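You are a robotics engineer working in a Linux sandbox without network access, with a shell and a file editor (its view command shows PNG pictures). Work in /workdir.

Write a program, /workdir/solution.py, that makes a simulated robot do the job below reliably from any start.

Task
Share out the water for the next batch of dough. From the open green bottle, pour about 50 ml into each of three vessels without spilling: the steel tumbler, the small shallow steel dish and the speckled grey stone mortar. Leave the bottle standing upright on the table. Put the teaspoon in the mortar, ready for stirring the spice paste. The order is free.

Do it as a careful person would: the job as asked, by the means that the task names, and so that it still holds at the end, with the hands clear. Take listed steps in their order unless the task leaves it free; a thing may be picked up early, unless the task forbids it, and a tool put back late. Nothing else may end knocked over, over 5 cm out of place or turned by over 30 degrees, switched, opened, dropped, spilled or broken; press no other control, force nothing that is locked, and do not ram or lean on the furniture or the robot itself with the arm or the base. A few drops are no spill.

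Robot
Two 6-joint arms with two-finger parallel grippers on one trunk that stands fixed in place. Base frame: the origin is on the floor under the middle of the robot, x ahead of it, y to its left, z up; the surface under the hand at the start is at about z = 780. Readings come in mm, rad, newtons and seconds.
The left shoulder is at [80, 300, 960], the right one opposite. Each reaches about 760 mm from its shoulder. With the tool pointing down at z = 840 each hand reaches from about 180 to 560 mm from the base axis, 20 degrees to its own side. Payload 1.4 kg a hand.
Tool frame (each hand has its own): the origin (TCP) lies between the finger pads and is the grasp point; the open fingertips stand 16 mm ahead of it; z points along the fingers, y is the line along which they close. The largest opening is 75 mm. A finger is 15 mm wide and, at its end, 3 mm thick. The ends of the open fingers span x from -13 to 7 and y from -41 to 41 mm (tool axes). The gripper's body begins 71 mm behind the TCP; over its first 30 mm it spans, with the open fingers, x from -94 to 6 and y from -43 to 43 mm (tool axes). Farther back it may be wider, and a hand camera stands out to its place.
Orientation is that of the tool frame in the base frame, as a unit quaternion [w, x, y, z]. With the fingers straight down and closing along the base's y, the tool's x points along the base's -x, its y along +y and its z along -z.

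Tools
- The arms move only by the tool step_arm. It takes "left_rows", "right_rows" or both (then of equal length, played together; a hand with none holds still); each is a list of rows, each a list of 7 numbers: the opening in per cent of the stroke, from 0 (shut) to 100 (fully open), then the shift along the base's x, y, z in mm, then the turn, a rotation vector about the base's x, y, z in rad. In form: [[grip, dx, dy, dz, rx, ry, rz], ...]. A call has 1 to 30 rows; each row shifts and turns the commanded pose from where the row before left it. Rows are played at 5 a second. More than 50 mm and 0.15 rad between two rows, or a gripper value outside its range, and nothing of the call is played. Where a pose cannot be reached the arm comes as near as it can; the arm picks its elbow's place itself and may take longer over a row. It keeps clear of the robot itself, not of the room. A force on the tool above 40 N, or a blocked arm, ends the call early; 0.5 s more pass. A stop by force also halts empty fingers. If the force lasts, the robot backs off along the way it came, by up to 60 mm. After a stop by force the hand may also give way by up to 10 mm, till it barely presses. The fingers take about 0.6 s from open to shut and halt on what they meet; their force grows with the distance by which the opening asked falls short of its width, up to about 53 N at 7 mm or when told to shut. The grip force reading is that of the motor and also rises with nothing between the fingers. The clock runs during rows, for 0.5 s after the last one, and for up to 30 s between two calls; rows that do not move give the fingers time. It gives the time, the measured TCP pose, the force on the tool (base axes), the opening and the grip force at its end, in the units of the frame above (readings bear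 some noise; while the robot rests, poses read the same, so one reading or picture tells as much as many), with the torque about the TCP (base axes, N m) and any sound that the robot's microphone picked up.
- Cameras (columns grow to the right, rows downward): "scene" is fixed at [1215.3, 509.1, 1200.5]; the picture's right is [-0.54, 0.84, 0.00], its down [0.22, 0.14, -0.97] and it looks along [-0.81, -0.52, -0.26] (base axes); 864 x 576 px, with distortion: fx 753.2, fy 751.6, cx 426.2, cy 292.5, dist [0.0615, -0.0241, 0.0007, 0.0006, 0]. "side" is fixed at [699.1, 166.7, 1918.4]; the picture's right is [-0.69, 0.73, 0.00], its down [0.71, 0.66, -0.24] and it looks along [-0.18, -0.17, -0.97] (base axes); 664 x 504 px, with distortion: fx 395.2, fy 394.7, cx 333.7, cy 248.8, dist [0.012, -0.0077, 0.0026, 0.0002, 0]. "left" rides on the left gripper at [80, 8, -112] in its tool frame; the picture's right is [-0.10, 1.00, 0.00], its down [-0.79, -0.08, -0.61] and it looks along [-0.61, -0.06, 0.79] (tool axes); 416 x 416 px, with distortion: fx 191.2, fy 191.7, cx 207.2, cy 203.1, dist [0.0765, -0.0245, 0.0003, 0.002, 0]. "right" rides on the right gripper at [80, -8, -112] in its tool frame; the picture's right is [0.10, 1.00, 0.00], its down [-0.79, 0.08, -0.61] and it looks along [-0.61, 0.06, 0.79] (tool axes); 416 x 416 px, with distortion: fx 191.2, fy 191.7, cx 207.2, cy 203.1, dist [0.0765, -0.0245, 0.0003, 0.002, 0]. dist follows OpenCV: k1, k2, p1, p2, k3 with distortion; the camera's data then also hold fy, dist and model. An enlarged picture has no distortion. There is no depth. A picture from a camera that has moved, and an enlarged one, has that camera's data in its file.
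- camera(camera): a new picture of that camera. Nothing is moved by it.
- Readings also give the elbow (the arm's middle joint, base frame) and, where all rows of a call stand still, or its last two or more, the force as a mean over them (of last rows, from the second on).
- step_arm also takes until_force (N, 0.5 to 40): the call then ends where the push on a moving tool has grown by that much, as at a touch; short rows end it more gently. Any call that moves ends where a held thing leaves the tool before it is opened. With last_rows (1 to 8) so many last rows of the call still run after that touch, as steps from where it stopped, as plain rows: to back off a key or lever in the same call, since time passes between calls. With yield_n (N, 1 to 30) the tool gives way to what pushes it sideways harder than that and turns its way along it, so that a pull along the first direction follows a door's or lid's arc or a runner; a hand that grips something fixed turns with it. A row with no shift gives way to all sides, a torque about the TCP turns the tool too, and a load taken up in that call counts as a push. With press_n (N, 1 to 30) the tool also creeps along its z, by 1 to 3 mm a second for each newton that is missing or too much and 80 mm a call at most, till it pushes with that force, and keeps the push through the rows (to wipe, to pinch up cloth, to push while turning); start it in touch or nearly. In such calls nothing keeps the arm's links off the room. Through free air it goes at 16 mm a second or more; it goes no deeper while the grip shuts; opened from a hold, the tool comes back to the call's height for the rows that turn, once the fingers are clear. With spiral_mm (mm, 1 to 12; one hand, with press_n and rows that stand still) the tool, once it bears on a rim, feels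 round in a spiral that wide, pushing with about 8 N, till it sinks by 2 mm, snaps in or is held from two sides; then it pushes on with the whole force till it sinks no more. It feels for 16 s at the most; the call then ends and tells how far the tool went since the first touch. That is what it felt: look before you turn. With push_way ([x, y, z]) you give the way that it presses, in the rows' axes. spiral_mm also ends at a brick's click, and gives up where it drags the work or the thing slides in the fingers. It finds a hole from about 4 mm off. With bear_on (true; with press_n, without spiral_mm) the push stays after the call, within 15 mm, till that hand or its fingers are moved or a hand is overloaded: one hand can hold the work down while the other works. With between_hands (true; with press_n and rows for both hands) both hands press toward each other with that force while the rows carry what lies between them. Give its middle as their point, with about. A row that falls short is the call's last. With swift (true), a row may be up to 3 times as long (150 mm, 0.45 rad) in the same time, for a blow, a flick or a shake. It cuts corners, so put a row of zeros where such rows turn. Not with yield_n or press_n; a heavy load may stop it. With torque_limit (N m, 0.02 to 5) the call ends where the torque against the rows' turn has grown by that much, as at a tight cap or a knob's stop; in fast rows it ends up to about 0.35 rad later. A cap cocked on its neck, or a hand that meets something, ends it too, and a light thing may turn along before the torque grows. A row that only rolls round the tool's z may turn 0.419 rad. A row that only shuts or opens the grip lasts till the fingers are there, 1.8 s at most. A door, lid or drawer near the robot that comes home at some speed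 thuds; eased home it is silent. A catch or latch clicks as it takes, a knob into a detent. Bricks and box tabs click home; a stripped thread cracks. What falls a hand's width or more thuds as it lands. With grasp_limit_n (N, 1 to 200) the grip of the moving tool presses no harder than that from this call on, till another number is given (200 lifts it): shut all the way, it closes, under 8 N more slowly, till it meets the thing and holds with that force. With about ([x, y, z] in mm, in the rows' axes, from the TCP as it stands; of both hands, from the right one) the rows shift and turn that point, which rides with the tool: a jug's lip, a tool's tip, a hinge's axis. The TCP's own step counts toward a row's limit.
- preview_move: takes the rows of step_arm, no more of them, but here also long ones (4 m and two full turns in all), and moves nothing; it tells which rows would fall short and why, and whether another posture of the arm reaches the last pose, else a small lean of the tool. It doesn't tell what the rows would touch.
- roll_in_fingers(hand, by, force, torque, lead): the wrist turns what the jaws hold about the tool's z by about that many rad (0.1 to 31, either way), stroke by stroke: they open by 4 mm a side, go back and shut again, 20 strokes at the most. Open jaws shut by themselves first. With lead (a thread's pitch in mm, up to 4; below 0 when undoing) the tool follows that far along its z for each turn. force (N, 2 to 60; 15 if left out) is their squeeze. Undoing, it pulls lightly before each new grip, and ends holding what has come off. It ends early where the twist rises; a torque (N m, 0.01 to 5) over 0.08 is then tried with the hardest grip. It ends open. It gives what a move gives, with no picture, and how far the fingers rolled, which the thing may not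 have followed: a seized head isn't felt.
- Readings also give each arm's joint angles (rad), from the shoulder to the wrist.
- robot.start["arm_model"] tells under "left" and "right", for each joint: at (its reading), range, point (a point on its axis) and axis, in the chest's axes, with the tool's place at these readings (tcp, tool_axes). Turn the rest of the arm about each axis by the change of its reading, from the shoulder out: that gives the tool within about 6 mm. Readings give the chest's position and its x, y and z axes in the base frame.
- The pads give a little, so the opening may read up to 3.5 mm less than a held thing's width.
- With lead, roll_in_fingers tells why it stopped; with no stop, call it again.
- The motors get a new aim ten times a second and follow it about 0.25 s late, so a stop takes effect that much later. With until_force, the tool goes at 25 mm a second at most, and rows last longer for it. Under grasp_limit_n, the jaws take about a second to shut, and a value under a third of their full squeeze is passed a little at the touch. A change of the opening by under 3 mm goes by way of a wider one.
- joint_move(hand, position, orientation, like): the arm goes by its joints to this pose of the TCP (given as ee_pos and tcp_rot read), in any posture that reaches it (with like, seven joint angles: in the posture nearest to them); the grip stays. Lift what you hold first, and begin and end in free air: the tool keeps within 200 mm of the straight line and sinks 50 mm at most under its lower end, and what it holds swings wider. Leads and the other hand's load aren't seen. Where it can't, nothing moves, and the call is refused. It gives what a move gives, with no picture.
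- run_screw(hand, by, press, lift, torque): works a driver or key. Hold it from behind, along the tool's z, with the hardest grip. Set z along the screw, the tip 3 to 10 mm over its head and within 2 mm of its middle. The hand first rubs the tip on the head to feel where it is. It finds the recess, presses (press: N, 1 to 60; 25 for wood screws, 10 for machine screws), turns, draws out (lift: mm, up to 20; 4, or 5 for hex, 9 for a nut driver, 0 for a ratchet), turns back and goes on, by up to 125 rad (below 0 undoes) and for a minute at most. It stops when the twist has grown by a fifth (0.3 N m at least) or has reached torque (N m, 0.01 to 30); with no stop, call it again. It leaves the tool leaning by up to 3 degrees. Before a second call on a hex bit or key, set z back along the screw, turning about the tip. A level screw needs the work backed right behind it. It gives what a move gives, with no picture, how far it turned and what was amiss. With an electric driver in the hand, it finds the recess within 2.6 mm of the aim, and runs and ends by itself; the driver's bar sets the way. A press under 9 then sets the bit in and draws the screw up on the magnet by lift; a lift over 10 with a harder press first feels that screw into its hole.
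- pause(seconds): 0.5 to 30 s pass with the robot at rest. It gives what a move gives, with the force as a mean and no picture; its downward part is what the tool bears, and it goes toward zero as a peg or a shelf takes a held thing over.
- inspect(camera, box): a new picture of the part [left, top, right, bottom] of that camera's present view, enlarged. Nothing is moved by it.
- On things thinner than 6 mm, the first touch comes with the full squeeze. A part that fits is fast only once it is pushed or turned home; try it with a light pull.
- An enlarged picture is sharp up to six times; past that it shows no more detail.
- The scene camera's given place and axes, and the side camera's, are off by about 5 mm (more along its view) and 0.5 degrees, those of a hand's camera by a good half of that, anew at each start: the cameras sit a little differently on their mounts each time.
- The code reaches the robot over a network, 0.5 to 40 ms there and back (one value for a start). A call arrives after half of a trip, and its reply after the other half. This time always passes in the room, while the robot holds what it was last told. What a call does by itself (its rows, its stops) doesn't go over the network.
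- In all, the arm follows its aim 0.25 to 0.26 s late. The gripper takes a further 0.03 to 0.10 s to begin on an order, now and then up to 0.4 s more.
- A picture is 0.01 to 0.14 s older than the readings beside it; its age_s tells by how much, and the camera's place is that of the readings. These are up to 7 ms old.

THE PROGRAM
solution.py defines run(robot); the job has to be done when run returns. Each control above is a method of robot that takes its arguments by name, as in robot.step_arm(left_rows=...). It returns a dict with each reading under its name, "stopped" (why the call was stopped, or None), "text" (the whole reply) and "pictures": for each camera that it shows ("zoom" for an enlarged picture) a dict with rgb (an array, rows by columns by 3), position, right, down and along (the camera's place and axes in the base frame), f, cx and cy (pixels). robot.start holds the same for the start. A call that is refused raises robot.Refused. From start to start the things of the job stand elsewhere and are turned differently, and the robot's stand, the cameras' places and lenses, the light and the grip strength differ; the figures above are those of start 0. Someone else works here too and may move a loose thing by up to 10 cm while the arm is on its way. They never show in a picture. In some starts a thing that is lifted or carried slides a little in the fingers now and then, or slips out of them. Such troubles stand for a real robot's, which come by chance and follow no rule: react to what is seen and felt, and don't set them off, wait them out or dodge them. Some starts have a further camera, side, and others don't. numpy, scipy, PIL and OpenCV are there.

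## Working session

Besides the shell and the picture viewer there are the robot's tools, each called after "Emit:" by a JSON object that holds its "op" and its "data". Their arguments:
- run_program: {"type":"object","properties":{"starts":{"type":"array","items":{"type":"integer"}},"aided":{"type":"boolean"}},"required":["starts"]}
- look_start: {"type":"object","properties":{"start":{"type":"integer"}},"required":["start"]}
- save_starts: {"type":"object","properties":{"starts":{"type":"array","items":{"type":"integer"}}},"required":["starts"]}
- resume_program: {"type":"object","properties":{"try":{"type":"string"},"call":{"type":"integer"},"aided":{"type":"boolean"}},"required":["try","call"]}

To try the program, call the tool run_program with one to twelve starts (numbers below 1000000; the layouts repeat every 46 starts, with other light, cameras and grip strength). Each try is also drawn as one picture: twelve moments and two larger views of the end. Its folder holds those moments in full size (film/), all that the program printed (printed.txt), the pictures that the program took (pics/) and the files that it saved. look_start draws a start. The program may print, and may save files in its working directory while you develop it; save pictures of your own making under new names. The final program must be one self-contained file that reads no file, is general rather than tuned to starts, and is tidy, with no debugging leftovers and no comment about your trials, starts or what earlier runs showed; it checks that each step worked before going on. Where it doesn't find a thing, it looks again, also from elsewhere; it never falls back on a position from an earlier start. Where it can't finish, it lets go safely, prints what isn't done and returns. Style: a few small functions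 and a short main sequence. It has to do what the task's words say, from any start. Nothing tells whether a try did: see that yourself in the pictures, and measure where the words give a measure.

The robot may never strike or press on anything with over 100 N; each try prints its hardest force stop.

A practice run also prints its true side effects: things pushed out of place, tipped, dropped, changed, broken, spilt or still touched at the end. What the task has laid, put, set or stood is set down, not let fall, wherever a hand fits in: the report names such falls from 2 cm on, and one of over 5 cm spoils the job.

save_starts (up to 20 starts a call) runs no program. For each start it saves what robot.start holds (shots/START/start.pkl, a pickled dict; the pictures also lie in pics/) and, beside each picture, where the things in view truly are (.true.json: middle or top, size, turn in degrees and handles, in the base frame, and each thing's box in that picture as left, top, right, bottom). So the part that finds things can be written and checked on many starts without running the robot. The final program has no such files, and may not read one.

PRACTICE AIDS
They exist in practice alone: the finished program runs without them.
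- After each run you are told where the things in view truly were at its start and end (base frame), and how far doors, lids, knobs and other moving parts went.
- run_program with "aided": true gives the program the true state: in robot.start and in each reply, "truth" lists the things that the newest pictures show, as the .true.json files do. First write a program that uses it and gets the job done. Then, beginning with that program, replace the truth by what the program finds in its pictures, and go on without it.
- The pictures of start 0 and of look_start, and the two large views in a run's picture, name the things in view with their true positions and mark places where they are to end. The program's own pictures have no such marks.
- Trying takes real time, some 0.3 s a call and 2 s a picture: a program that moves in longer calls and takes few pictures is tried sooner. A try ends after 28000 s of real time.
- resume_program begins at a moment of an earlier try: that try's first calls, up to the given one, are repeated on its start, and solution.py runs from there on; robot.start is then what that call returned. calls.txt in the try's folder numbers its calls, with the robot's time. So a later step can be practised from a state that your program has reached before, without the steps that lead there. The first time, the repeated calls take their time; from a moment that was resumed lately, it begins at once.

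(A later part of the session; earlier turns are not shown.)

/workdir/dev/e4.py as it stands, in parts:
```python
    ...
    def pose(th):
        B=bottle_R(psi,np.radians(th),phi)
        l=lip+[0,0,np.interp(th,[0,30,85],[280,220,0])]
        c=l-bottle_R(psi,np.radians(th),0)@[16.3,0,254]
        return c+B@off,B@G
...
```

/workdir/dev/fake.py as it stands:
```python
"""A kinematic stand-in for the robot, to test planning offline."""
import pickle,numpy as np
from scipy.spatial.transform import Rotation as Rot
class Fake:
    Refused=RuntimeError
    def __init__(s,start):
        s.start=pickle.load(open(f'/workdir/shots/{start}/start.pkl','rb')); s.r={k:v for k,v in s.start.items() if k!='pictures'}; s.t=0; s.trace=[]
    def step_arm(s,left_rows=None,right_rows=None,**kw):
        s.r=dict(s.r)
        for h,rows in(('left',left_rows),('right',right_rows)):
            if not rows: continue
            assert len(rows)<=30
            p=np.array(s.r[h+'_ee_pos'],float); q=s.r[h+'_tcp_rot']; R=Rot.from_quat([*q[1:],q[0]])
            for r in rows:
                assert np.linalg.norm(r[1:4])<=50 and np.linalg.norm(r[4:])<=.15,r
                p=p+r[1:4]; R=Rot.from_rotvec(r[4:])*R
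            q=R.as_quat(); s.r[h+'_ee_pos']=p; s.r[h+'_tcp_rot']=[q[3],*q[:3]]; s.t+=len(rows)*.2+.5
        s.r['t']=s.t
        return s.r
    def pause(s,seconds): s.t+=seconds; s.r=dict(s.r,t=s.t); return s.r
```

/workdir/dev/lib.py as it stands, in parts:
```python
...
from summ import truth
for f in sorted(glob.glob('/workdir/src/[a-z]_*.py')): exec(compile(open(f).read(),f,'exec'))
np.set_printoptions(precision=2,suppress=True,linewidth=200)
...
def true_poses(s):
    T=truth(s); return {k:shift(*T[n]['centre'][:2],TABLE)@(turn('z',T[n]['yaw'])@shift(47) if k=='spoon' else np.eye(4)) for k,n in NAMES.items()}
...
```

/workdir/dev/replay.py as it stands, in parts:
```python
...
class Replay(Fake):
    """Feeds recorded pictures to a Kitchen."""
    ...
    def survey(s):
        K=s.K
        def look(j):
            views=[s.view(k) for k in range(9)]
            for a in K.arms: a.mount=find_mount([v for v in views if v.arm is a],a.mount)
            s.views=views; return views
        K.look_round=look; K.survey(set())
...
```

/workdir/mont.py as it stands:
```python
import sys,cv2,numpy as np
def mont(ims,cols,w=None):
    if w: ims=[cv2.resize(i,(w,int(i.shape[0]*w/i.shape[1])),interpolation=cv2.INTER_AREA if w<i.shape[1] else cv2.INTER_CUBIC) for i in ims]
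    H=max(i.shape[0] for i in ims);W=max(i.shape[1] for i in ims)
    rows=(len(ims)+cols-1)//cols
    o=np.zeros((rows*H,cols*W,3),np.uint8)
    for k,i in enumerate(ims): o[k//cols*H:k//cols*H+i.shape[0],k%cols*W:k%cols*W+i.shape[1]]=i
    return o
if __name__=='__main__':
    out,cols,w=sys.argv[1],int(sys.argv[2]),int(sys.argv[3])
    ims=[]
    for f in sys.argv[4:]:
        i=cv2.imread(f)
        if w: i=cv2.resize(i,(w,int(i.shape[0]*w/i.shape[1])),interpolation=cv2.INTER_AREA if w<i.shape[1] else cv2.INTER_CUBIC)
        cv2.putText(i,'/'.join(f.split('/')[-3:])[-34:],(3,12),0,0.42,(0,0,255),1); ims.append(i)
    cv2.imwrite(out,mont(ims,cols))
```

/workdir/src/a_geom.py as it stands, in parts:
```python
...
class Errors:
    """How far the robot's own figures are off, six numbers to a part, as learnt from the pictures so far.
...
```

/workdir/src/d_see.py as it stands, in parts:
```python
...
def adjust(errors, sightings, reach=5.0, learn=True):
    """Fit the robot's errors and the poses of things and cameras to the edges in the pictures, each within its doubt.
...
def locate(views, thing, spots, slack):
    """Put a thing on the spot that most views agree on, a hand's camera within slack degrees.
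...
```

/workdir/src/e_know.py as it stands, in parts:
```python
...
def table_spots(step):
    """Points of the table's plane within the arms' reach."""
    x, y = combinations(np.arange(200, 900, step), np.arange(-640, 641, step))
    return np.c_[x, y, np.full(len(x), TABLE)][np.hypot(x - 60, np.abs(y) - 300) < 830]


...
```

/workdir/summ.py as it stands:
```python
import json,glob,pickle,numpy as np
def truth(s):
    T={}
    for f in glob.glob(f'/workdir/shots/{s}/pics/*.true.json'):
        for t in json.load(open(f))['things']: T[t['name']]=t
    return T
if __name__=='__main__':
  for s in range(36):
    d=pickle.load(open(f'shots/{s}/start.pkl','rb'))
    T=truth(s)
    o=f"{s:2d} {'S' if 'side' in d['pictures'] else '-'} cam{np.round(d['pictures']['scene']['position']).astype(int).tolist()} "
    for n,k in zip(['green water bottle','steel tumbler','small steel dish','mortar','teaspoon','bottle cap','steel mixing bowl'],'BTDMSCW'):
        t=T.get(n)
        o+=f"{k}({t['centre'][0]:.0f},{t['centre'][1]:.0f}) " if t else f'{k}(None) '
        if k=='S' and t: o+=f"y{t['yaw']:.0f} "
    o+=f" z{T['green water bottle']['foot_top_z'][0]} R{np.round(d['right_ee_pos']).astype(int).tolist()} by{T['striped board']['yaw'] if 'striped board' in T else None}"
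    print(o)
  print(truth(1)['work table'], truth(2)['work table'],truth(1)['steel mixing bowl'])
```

```bash
cd /workdir/dev && cat > t_sv2.py <<'E'
from replay import *
for folder in sys.argv[1:]:
    P=Replay(folder); P.survey(); K=P.K; spots=table_spots(6)
    S=[x for n in K.standing for x in locate(P.views,K.things[n],spots,1.5)]
    K.errors.spread=Errors().spread*1.5; K.errors.values=K.errors.values*0
    for v in P.views: v.pose=v.anchor()
    TP=true_poses(P.n%46)
    for n,t in K.things.items(): t.pose=TP[n]; t.doubt=(.4,.4,0,0,0,.3*(n=='spoon'))
    adjust(K.errors,S); print(folder,len(S))
    sd=norm(K.errors.spread,axis=1).reshape(-1,6)
    for k,part in enumerate(Errors.DOUBTS): print('   ',part,K.errors[part],'+-',sd[k])
    for v in P.views:
        d=inv(v.anchor())@v.pose; print('     view',d[:3,3],np.degrees(Rotation.from_matrix(d[:3,:3]).as_rotvec()),[[n for n,t in K.things.items() if t is x[1]][0][0] for x in S if x[0] is v])
E
sed -i "s#glob.glob('/workdir/src/\[a-z\]_\*.py'))#glob.glob('/workdir/src/[a-'+os.environ.get('UPTO','z')+']_*.py'))#" lib.py; UPTO=e python3 t_sv2.py 011_start0 011_start3
```

```text
011_start0 24
    chest [-10.28   7.55  -1.39  -0.06   0.44  -0.18] +- [2.35 2.01 1.89 0.23 0.38 0.25]
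    scene [ 0.11 -0.81  8.84  0.1   0.07 -0.3 ] +- [2.93 2.39 2.59 0.13 0.15 0.12]
    left seat [ 0.38 -0.16 -0.31  0.04  0.    0.  ] +- [1.44 1.4  1.42 0.14 0.15 0.  ]
    left joints [ 0.    0.14  0.12 -0.37  0.27  0.22] +- [0.29 0.36 0.41 0.56 0.42 0.54]
    left camera [ 0.32 -0.89 -0.41  0.03  0.13  0.05] +- [1.5  1.54 1.52 0.24 0.31 0.39]
    right seat [-0.48  0.37 -0.03 -0.03  0.01  0.  ] +- [1.43 1.39 1.4  0.14 0.15 0.  ]
    right joints [-0.   -0.13 -0.03  0.15  0.67  0.81] +- [0.29 0.36 0.41 0.45 0.41 0.54]
    right camera [ 0.48  0.09  0.47 -0.14 -0.08 -0.13] +- [1.38 1.43 1.49 0.21 0.28 0.38]
     view [-0.54  0.06 -0.13] [ 0.   -0.23 -0.35] ['b', 't', 'm']
     view [ 0.68 -0.19  0.3 ] [-0.01  0.24  0.27] ['b', 'd']
     view [ 0.1   0.09 -0.07] [0.01 0.03 0.01] ['b', 'd']
     view [-0.1   0.07  0.04] [-0.05 -0.06  0.02] ['t', 'm', 's']
     view [-0.28  0.24 -0.03] [-0.08 -0.12 -0.17] ['d']
     view [ 0.31 -0.17 -0.29] [0.07 0.09 0.24] ['b', 't', 's', 'd']
     view [ 0.06 -0.35  0.2 ] [ 0.02  0.07 -0.06] ['b', 't', 'm', 'd']
     view [4.28 8.78 2.05] [ 0.28  0.34 -0.28] []
     view [ 0.   -0.01  0.03] [ 0.  0. -0.] ['b', 't', 'm', 's', 'd']
011_start3 25
    chest [ 0.4   1.15  2.1   0.08 -0.5   0.03] +- [2.53 1.92 2.   0.23 0.36 0.25]
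    scene [-1.34  0.75 -1.9  -0.08 -0.41 -0.19] +- [2.89 2.41 1.55 0.13 0.17 0.11]
    left seat [-0.14  0.03  0.02  0.01 -0.01  0.  ] +- [1.45 1.38 1.44 0.14 0.15 0.  ]
    left joints [-0.02 -0.16 -0.06  0.56 -0.05 -0.22] +- [0.29 0.38 0.42 0.56 0.41 0.54]
    left camera [-0.45  0.19 -0.1   0.1   0.11  0.16] +- [1.44 1.59 1.57 0.24 0.31 0.38]
    right seat [0.14 0.01 0.51 0.02 0.   0.  ] +- [1.45 1.37 1.41 0.14 0.15 0.  ]
    right joints [-0.    0.08 -0.1   0.14 -0.09  0.92] +- [0.29 0.38 0.41 0.47 0.39 0.53]
    right camera [-0.12  1.08  0.25 -0.04  0.02  0.05] +- [1.44 1.46 1.56 0.21 0.28 0.38]
     view [ 0.02 -0.2   0.29] [ 0.09 -0.03  0.18] ['b', 't', 'm']
     view [-0.09  0.31 -0.09] [-0.07 -0.01 -0.13] ['b', 'd']
     view [-0.04  0.05  0.01] [-0.04 -0.02 -0.  ] ['d']
     view [ 0.07  0.16 -0.13] [-0.    0.06 -0.03] ['b', 't', 'm', 's']
     view [-0.03  0.13  0.07] [-0.07  0.02 -0.06] ['t', 'd']
     view [-0.07 -0.18 -0.02] [ 0.12 -0.04  0.11] ['b', 't', 'm', 's', 'd']
     view [-0.04  0.11 -0.08] [-0.02  0.05 -0.01] ['b', 'm', 's', 'd']
     view [ 2.54 -2.31  5.81] [-0.1  -0.42 -0.03] []
     view [-0.01  0.01 -0.01] [-0. -0. -0.] ['b', 't', 'm', 'd']
```

```bash
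cd /workdir/dev && python3 - <<'E'
s=open('t_sv2.py').read()
s=s.replace("    S=[x for n in K.standing for x in locate(P.views,K.things[n],spots,1.5)]\n","    S=[x for n in K.standing for x in locate(P.views,K.things[n],spots,1.5)]; old={v:v.pose for v in P.views}\n")
s=s.replace("    TP=true","    S=[(v,t,v.pose@inv(old[v])@p) for v,t,p in S]\n    TP=true")
open('t_sv2.py','w').write(s)
E
UPTO=e python3 t_sv2.py 011_start0 011_start3
```

```text
011_start0 24
    chest [-9.1  -3.22 -1.13 -0.13 -0.1  -0.59] +- [2.21 1.81 1.75 0.21 0.33 0.24]
    scene [ 0.68 -1.14  8.03  0.09  0.03 -0.4 ] +- [2.88 2.37 2.56 0.13 0.15 0.12]
    left seat [ 1.62  0.18 -0.02  0.04  0.02  0.  ] +- [1.43 1.36 1.4  0.14 0.15 0.  ]
    left joints [ 0.07  0.6   0.23  0.4  -1.5   1.9 ] +- [0.29 0.35 0.41 0.53 0.39 0.53]
    left camera [ 0.03 -0.64 -0.18 -0.46 -0.47 -0.32] +- [1.4  1.46 1.47 0.22 0.31 0.38]
    right seat [-1.71 -0.27 -0.27 -0.07 -0.02  0.  ] +- [1.42 1.35 1.38 0.14 0.15 0.  ]
    right joints [ 0.04 -0.23 -0.15 -3.64 -1.54  2.64] +- [0.29 0.32 0.41 0.44 0.38 0.51]
    right camera [-0.67  0.4   0.2  -0.49 -0.13  0.09] +- [1.24 1.3  1.42 0.18 0.28 0.36]
     view [-0.   -0.1  -0.54] [-0.02  0.05 -0.09] ['t', 'b', 'm']
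     view [-0.07  0.53 -0.26] [-0.22 -0.01  0.  ] ['b', 'd']
     view [-0.02  0.2   0.61] [-0.23  0.01  0.1 ] ['b', 'd']
     view [-0.11 -0.51  0.26] [ 0.31 -0.09  0.01] ['s', 't', 'm']
     view [-0.44  0.27 -0.09] [-0.06 -0.2  -0.24] ['d']
     view [ 0.6   0.28 -0.22] [-0.11  0.24  0.15] ['s', 't', 'b', 'd']
     view [-0.15 -0.74  0.26] [ 0.04 -0.18 -0.01] ['t', 'b', 'd', 'm']
     view [-0.4  -0.78 -1.83] [-0.41  3.01 -0.72] []
     view [ 0.   -0.01  0.02] [ 0.  0. -0.] ['s', 't', 'b', 'd', 'm']
011_start3 25
    chest [ 4.41  0.79 -0.04  0.11 -0.12 -0.32] +- [2.3  1.84 1.82 0.22 0.33 0.24]
    scene [-2.54  0.64 -1.18 -0.09 -0.39 -0.39] +- [2.87 2.39 1.54 0.13 0.17 0.11]
    left seat [ 0.88  0.26 -0.38  0.    0.01  0.  ] +- [1.44 1.36 1.4  0.14 0.15 0.  ]
    left joints [ 0.07  0.36  0.25  2.86 -0.43 -1.73] +- [0.29 0.36 0.41 0.52 0.39 0.51]
    left camera [-0.08 -0.34  0.27 -0.34 -0.18 -0.18] +- [1.29 1.44 1.47 0.22 0.3  0.36]
    right seat [-0.84 -0.24  0.37  0.05 -0.01  0.  ] +- [1.44 1.35 1.4  0.14 0.15 0.  ]
    right joints [-0.03 -0.19 -0.22  0.35 -0.8   1.03] +- [0.29 0.37 0.41 0.46 0.37 0.52]
    right camera [-0.39  1.22 -0.07 -0.38 -0.21 -0.08] +- [1.42 1.44 1.55 0.21 0.28 0.38]
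     view [-0.08 -0.08 -0.27] [ 0.1   0.06 -0.01] ['t', 'b', 'm']
     view [-0.05  0.55 -0.23] [-0.23 -0.12 -0.02] ['b', 'd']
     view [-0.06  0.1   0.14] [-0.09 -0.03 -0.01] ['d']
     view [ 0.08 -0.2   0.34] [0.1  0.02 0.01] ['s', 't', 'b', 'm']
     view [-0.3   0.08 -0.12] [ 0.02 -0.06 -0.19] ['t', 'd']
     view [ 0.49  0.26 -0.1 ] [-0.14  0.13  0.1 ] ['s', 't', 'b', 'd', 'm']
     view [-0.21 -0.45  0.3 ] [ 0.01 -0.13  0.04] ['s', 'b', 'd', 'm']
     view [ 2.25  1.76 -6.44] [0.56 2.05 3.17] []
     view [-0.02  0.   -0.  ] [-0. -0. -0.] ['t', 'b', 'd', 'm']
```

```bash
cd /workdir && ls -la . src src_old1 dev && wc -l src/* src_old1/* && cat build.sh && cat src/a_geom.py src/b_room.py
```

```text
.:
total 128
drwxr-xr-x 11 agent agent  4096 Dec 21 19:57 .
drwxr-xr-x 22 root  root   4096 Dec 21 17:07 ..
drwxr-xr-x  2 agent agent  4096 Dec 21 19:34 __pycache__
-rw-r--r--  1 agent agent   107 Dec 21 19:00 build.sh
drwxr-xr-x  2 agent agent  4096 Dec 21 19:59 dev
-rw-r--r--  1 agent agent   858 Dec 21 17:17 mont.py
drwxr-xr-x  2 agent agent  4096 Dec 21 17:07 pics
-rw-r--r--  1 agent agent  1306 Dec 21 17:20 prof.py
drwxr-xr-x 33 agent agent  4096 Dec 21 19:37 runs
drwxr-xr-x 38 agent agent  4096 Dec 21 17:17 shots
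-rw-r--r--  1 agent agent 66381 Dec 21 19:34 solution.py
drwxr-xr-x  2 agent agent  4096 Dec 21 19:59 src
drwxr-xr-x  2 agent agent  4096 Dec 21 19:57 src_old1
drwxr-xr-x  3 agent agent  4096 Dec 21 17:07 start0
-rw-r--r--  1 agent agent  1008 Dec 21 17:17 summ.py
drwxr-xr-x  2 agent agent  4096 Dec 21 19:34 v

dev:
total 248
drwxr-xr-x  2 agent agent  4096 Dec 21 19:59 .
drwxr-xr-x 11 agent agent  4096 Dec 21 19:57 ..
-rw-r--r--  1 agent agent  1122 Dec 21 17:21 e1.py
-rw-r--r--  1 agent agent   507 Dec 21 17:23 e2.py
-rw-r--r--  1 agent agent  2741 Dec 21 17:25 e3.py
-rw-r--r--  1 agent agent  1741 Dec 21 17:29 e4.py
-rw-r--r--  1 agent agent   746 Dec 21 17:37 e5.py
-rw-r--r--  1 agent agent  1031 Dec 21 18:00 e6.py
-rw-r--r--  1 agent agent  1715 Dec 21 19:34 e7.py
-rw-r--r--  1 agent agent  1048 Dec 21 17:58 fake.py
-rw-r--r--  1 agent agent 25349 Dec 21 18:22 fitted.pkl
-rw-r--r--  1 agent agent  1028 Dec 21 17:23 grid.py
-rw-r--r--  1 agent agent  3964 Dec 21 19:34 hook.py
-rw-r--r--  1 agent agent  4973 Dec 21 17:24 kin.py
-rw-r--r--  1 agent agent  2786 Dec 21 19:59 lib.py
-rw-r--r--  1 agent agent  1654 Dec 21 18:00 opt_survey.py
-rw-r--r--  1 agent agent  2001 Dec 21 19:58 replay.py
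-rw-r--r--  1 agent agent   918 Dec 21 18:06 showmaps.py
-rw-r--r--  1 agent agent   379 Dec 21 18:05 showsv.py
-rw-r--r--  1 agent agent   427 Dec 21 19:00 stub.py
-rw-r--r--  1 agent agent  1112 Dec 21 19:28 t_aim.py
-rw-r--r--  1 agent agent   597 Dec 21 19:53 t_cal0.py
-rw-r--r--  1 agent agent  2702 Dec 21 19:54 t_cal1.py
-rw-r--r--  1 agent agent  1573 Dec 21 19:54 t_cal2.py
-rw-r--r--  1 agent agent   967 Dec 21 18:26 t_clut.py
-rw-r--r--  1 agent agent   606 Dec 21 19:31 t_creep.py
-rw-r--r--  1 agent agent   423 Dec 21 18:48 t_dbg.py
-rw-r--r--  1 agent agent   949 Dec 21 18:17 t_disc.py
-rw-r--r--  1 agent agent  1916 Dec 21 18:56 t_dry.py
-rw-r--r--  1 agent agent  1134 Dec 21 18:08 t_err.py
-rw-r--r--  1 agent agent  1439 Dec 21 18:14 t_err2.py
-rw-r--r--  1 agent agent  1017 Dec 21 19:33 t_exam.py
-rw-r--r--  1 agent agent   712 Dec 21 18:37 t_fill.py
-rw-r--r--  1 agent agent   799 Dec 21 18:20 t_fitall.py
-rw-r--r--  1 agent agent   838 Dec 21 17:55 t_geom.py
-rw-r--r--  1 agent agent   251 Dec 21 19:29 t_gpics.py
-rw-r--r--  1 agent agent   839 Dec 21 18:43 t_hand.py
-rw-r--r--  1 agent agent  1180 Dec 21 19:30 t_level0.py
-rw-r--r--  1 agent agent   686 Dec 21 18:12 t_loc.py
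-rw-r--r--  1 agent agent   330 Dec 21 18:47 t_mask.py
-rw-r--r--  1 agent agent   723 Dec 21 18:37 t_mount.py
-rw-r--r--  1 agent agent  1340 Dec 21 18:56 t_plan.py
-rw-r--r--  1 agent agent   463 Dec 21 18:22 t_rect.py
-rw-r--r--  1 agent agent  1685 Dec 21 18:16 t_shape.py
-rw-r--r--  1 agent agent   840 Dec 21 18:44 t_spoon.py
-rw-r--r--  1 agent agent   974 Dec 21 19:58 t_sv.py
-rw-r--r--  1 agent agent   895 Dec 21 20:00 t_sv2.py
-rw-r--r--  1 agent agent   975 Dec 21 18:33 t_tips.py
-rw-r--r--  1 agent agent   968 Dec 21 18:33 t_tips2.py
-rw-r--r--  1 agent agent 19370 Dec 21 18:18 truecams.pkl
-rw-r--r--  1 agent agent   653 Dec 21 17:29 util.py

src:
total 76
drwxr-xr-x  2 agent agent  4096 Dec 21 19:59 .
drwxr-xr-x 11 agent agent  4096 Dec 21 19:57 ..
-rw-r--r--  1 agent agent  5717 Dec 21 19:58 a_geom.py
-rw-r--r--  1 agent agent  1641 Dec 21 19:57 b_room.py
-rw-r--r--  1 agent agent  7253 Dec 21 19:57 c_arm.py
-rw-r--r--  1 agent agent 18300 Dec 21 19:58 d_see.py
-rw-r--r--  1 agent agent  6599 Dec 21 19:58 e_know.py
-rw-r--r--  1 agent agent 10329 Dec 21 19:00 f_job.py
-rw-r--r--  1 agent agent  7700 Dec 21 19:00 g_spoon.py

src_old1:
total 80
drwxr-xr-x  2 agent agent  4096 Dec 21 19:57 .
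drwxr-xr-x 11 agent agent  4096 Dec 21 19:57 ..
-rw-r--r--  1 agent agent  5402 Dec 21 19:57 a_geom.py
-rw-r--r--  1 agent agent  2174 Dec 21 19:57 b_room.py
-rw-r--r--  1 agent agent  5818 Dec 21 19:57 c_arm.py
-rw-r--r--  1 agent agent 18405 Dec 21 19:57 d_see.py
-rw-r--r--  1 agent agent 10447 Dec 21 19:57 e_know.py
-rw-r--r--  1 agent agent 10329 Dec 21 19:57 f_job.py
-rw-r--r--  1 agent agent  7700 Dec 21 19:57 g_spoon.py
   146 src/a_geom.py
    44 src/b_room.py
   153 src/c_arm.py
   314 src/d_see.py
   130 src/e_know.py
   213 src/f_job.py
   185 src/g_spoon.py
   134 src_old1/a_geom.py
    57 src_old1/b_room.py
   125 src_old1/c_arm.py
   318 src_old1/d_see.py
   192 src_old1/e_know.py
   213 src_old1/f_job.py
   185 src_old1/g_spoon.py
  2409 total
cd /workdir; cat src/[a-z]_*.py "$@" > solution.py; python3 -m py_compile solution.py && wc -l solution.py
"""Pour 50 ml from the green bottle into tumbler, dish and mortar, then put the teaspoon in the mortar.

Lengths are in mm, angles in degrees, volumes in ml. A pose is a 4 x 4 matrix in the base frame; most
functions take whole arrays of poses, so that many candidates are judged at once.
"""
from functools import partial

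import cv2
import numpy as np
from numpy.linalg import inv, norm
from scipy import ndimage
from scipy.spatial import cKDTree
from scipy.spatial.transform import Rotation

TABLE = 780.0
RANDOM = np.random.default_rng(0)


class Trouble(Exception):
    """A step did not work as planned."""


# ---------------------------------------------------------------- geometry

def shift(x=0.0, y=0.0, z=0.0):
    vector = np.stack(np.broadcast_arrays(x, y, z), -1)
    pose = np.tile(np.eye(4), vector.shape[:-1] + (1, 1))
    pose[..., :3, 3] = vector
    return pose


def turn(axis, angle):
    i, j = {"x": (1, 2), "y": (2, 0), "z": (0, 1)}[axis]
    angle = np.radians(angle)
    pose = np.tile(np.eye(4), np.shape(angle) + (1, 1))
    pose[..., i, i] = pose[..., j, j] = np.cos(angle)
    pose[..., j, i], pose[..., i, j] = np.sin(angle), -np.sin(angle)
    return pose


def nudge(step):
    """The pose made of a shift and a rotation vector."""
    pose = shift(*step[:3])
    pose[:3, :3] = Rotation.from_rotvec(step[3:], degrees=True).as_matrix()
    return pose


def place(pose, points):
    return np.asarray(points, float) @ np.swapaxes(pose[..., :3, :3], -1, -2) + pose[..., None, :3, 3]


def tilt(pose):
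    return np.degrees(np.arccos(np.clip(pose[..., 2, 2], -1, 1)))


def bearing(y, x):
    return np.degrees(np.arctan2(y, x))


def unit(vector):
    return vector / np.maximum(norm(vector, axis=-1, keepdims=True), 1e-9)


def blend(corners, along):
    """Points on the broken line through corners (..., count, size); along counts its legs."""
    legs = np.clip(np.subtract.outer(along, np.arange(corners.shape[-2] - 1)), 0, 1)
    return corners[..., :1, :] + legs @ np.diff(corners, axis=-2)


def steps_between(poses):
    """Shifts and rotation vectors (rad) from each pose to the next."""
    turns = Rotation.from_matrix(poses[1:, :3, :3] @ np.swapaxes(poses[:-1, :3, :3], 1, 2))
    return np.hstack([np.diff(poses[:, :3, 3], axis=0), turns.as_rotvec()])


def step_sizes(steps):
    return np.maximum(norm(steps[:, :3], axis=1), 300 * norm(steps[:, 3:], axis=1))


def combinations(*axes):
    return [grid.ravel() for grid in np.meshgrid(*axes, indexing="ij")]


# ---------------------------------------------------------------- the robot's build

UPPER_ARM, FOREARM, WRIST, TOOL = 264.0, 252.3, 74.0, shift(44.1, 0, 166.4)
CHEST = shift(60, 0, 960)
JOINT_RANGE = np.array([[-110, 110], [-65, 118], [8, 161], [-74, 101.7], [-88, 88], [-118, 118]])
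ARM_BALLS = {0: [(0, 0, 190, 50), (0, 0, 264, 52)],
             1: [(0, 0, z, 44) for z in (60, 125, 190, 250)],
             2: [(0, 0, 35, 45), (0, 0, 74, 45), (-66, 0, 72, 42)]}
HAND_BALLS = [(-44, 0, -140, 38), (-44, 0, -100, 36), (88, 0, -122, 19), (45, 0, -122, 12)] + [
    (x, y, -64, 24) for x in (-18, -72) for y in (-20, 20)]
FINGER_BALLS = np.array([(-12, 16, -48, 22), (-50, 10, -46, 18), (-83, 8, -48, 14), (-16, 6, -14, 19), (-1, 2, 7, 9)])


def link_poses(seat, joints):
    """Poses of upper arm, forearm, wrist and tool for an arm that sits at this pose."""
    swing, shoulder, elbow, pitch, yaw, roll = np.moveaxis(joints, -1, 0)
    upper = seat @ turn("z", swing) @ shift(20) @ turn("y", shoulder)
    fore = upper @ shift(z=UPPER_ARM) @ turn("y", elbow)
    wrist = fore @ shift(z=FOREARM) @ turn("y", pitch)
    return upper, fore, wrist, wrist @ shift(z=WRIST) @ turn("x", yaw) @ turn("z", roll) @ TOOL


def solve_joints(seat, tool):
    """Inverse kinematics; a pose out of reach gives a negative elbow angle."""
    hand = inv(seat) @ tool @ inv(TOOL)
    swing = bearing(hand[..., 1, 3], hand[..., 0, 3])
    hand = turn("z", -swing) @ hand
    pitch = (bearing(hand[..., 0, 2], hand[..., 2, 2]) + 60) % 360 - 60
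    out = hand[..., 0, 3] - 20 - WRIST * np.sin(np.radians(pitch))
    up = hand[..., 2, 3] - WRIST * np.cos(np.radians(pitch))
    cosine = (out ** 2 + up ** 2 - UPPER_ARM ** 2 - FOREARM ** 2) / (2 * UPPER_ARM * FOREARM)
    elbow = np.arccos(np.clip(cosine, -1, 1)) - np.maximum(cosine - 1, 0)
    shoulder = bearing(out, up) - bearing(FOREARM * np.sin(elbow), UPPER_ARM + FOREARM * np.cos(elbow))
    yaw = -np.degrees(np.arcsin(np.clip(hand[..., 1, 2], -1, 1)))
    elbow = np.degrees(elbow)
    return np.stack([swing, shoulder, elbow, pitch - shoulder - elbow, yaw, bearing(hand[..., 1, 0], hand[..., 1, 1])], -1)


def joint_margin(joints):
    return np.minimum(joints - JOINT_RANGE[:, 0], JOINT_RANGE[:, 1] - joints).min(-1)


def place_balls(pose, balls):
    balls = np.array(balls, float).reshape(-1, 4)
    centres = place(pose, balls[:, :3])
    return np.concatenate([centres, np.broadcast_to(balls[:, 3:], centres.shape[:-1] + (1,))], -1)


class Errors:
    """How far the robot's own figures are off, six numbers to a part, as learnt from the pictures so far.
    spread is a root of their covariance."""

    DOUBTS = {"chest": (10, 6, 2, 0.3, 0.7, 0.2), "scene": (4, 4, 6, 0.4, 0.4, 0.4)}
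    for side in ("left", "right"):
        DOUBTS.update({side + " seat": (1, 1, 1, 0.1, 0.1, 0), side + " joints": (0.2, 0.3, 0.3, 2.5, 2, 2),
                       side + " camera": (1.2, 1.2, 1.2, 0.3, 0.3, 0.3)})

    def __init__(self):
        self.spread = np.diag(np.ravel(list(self.DOUBTS.values())))
        self.values = np.zeros(len(self.spread))

    def __getitem__(self, part):
        return self.values.reshape(-1, 6)[list(self.DOUBTS).index(part)]

# ---------------------------------------------------------------- free space

CELL = 4.0
GRID_X, GRID_Y = np.meshgrid(np.arange(-200, 1000, CELL), np.arange(-800, 800, CELL), indexing="ij")
ROOMY = 40.0


def cell_of(x, y):
    return (np.clip(np.rint((x - GRID_X[0, 0]) / CELL), 0, GRID_X.shape[0] - 1).astype(int),
            np.clip(np.rint((y - GRID_Y[0, 0]) / CELL), 0, GRID_X.shape[1] - 1).astype(int))


def block(footprint, top):
    """An obstacle: the distance from its footprint on the grid, and the height of its top."""
    return ndimage.distance_transform_edt(~footprint) * CELL if footprint.any() else GRID_X * 0 + 1e3, top


def disc(x, y, radius):
    return np.hypot(GRID_X - x, GRID_Y - y) <= radius


def fixed_blocks():
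    return {"table": block(GRID_X > -1e3, TABLE),
            "trunk": block((np.abs(GRID_X - 60) < 122) & (np.abs(GRID_Y) < 425), 852),
            "pole": block(disc(-25, 0, 34), 2000),
            "shoulders": block(disc(70, 300, 50) | disc(70, -300, 50), 1000)}


def clearance(blocks, balls):
    """The least gap between each set of balls and the obstacles."""
    cell = cell_of(balls[..., 0], balls[..., 1])
    gaps = [np.hypot(distance[cell], np.maximum(balls[..., 2] - top, 0)) for distance, top in blocks.values()]
    return (np.min(gaps, 0) - balls[..., 3]).min(-1)


def gap_between(balls, others):
    others = others.reshape(-1, 4)
    distance, nearest = cKDTree(others[:, :3]).query(balls[..., :3])
    return (distance - others[nearest, 3] - balls[..., 3]).min(-1)


def without(blocks, *names):
    return {name: value for name, value in blocks.items() if name not in names}
```

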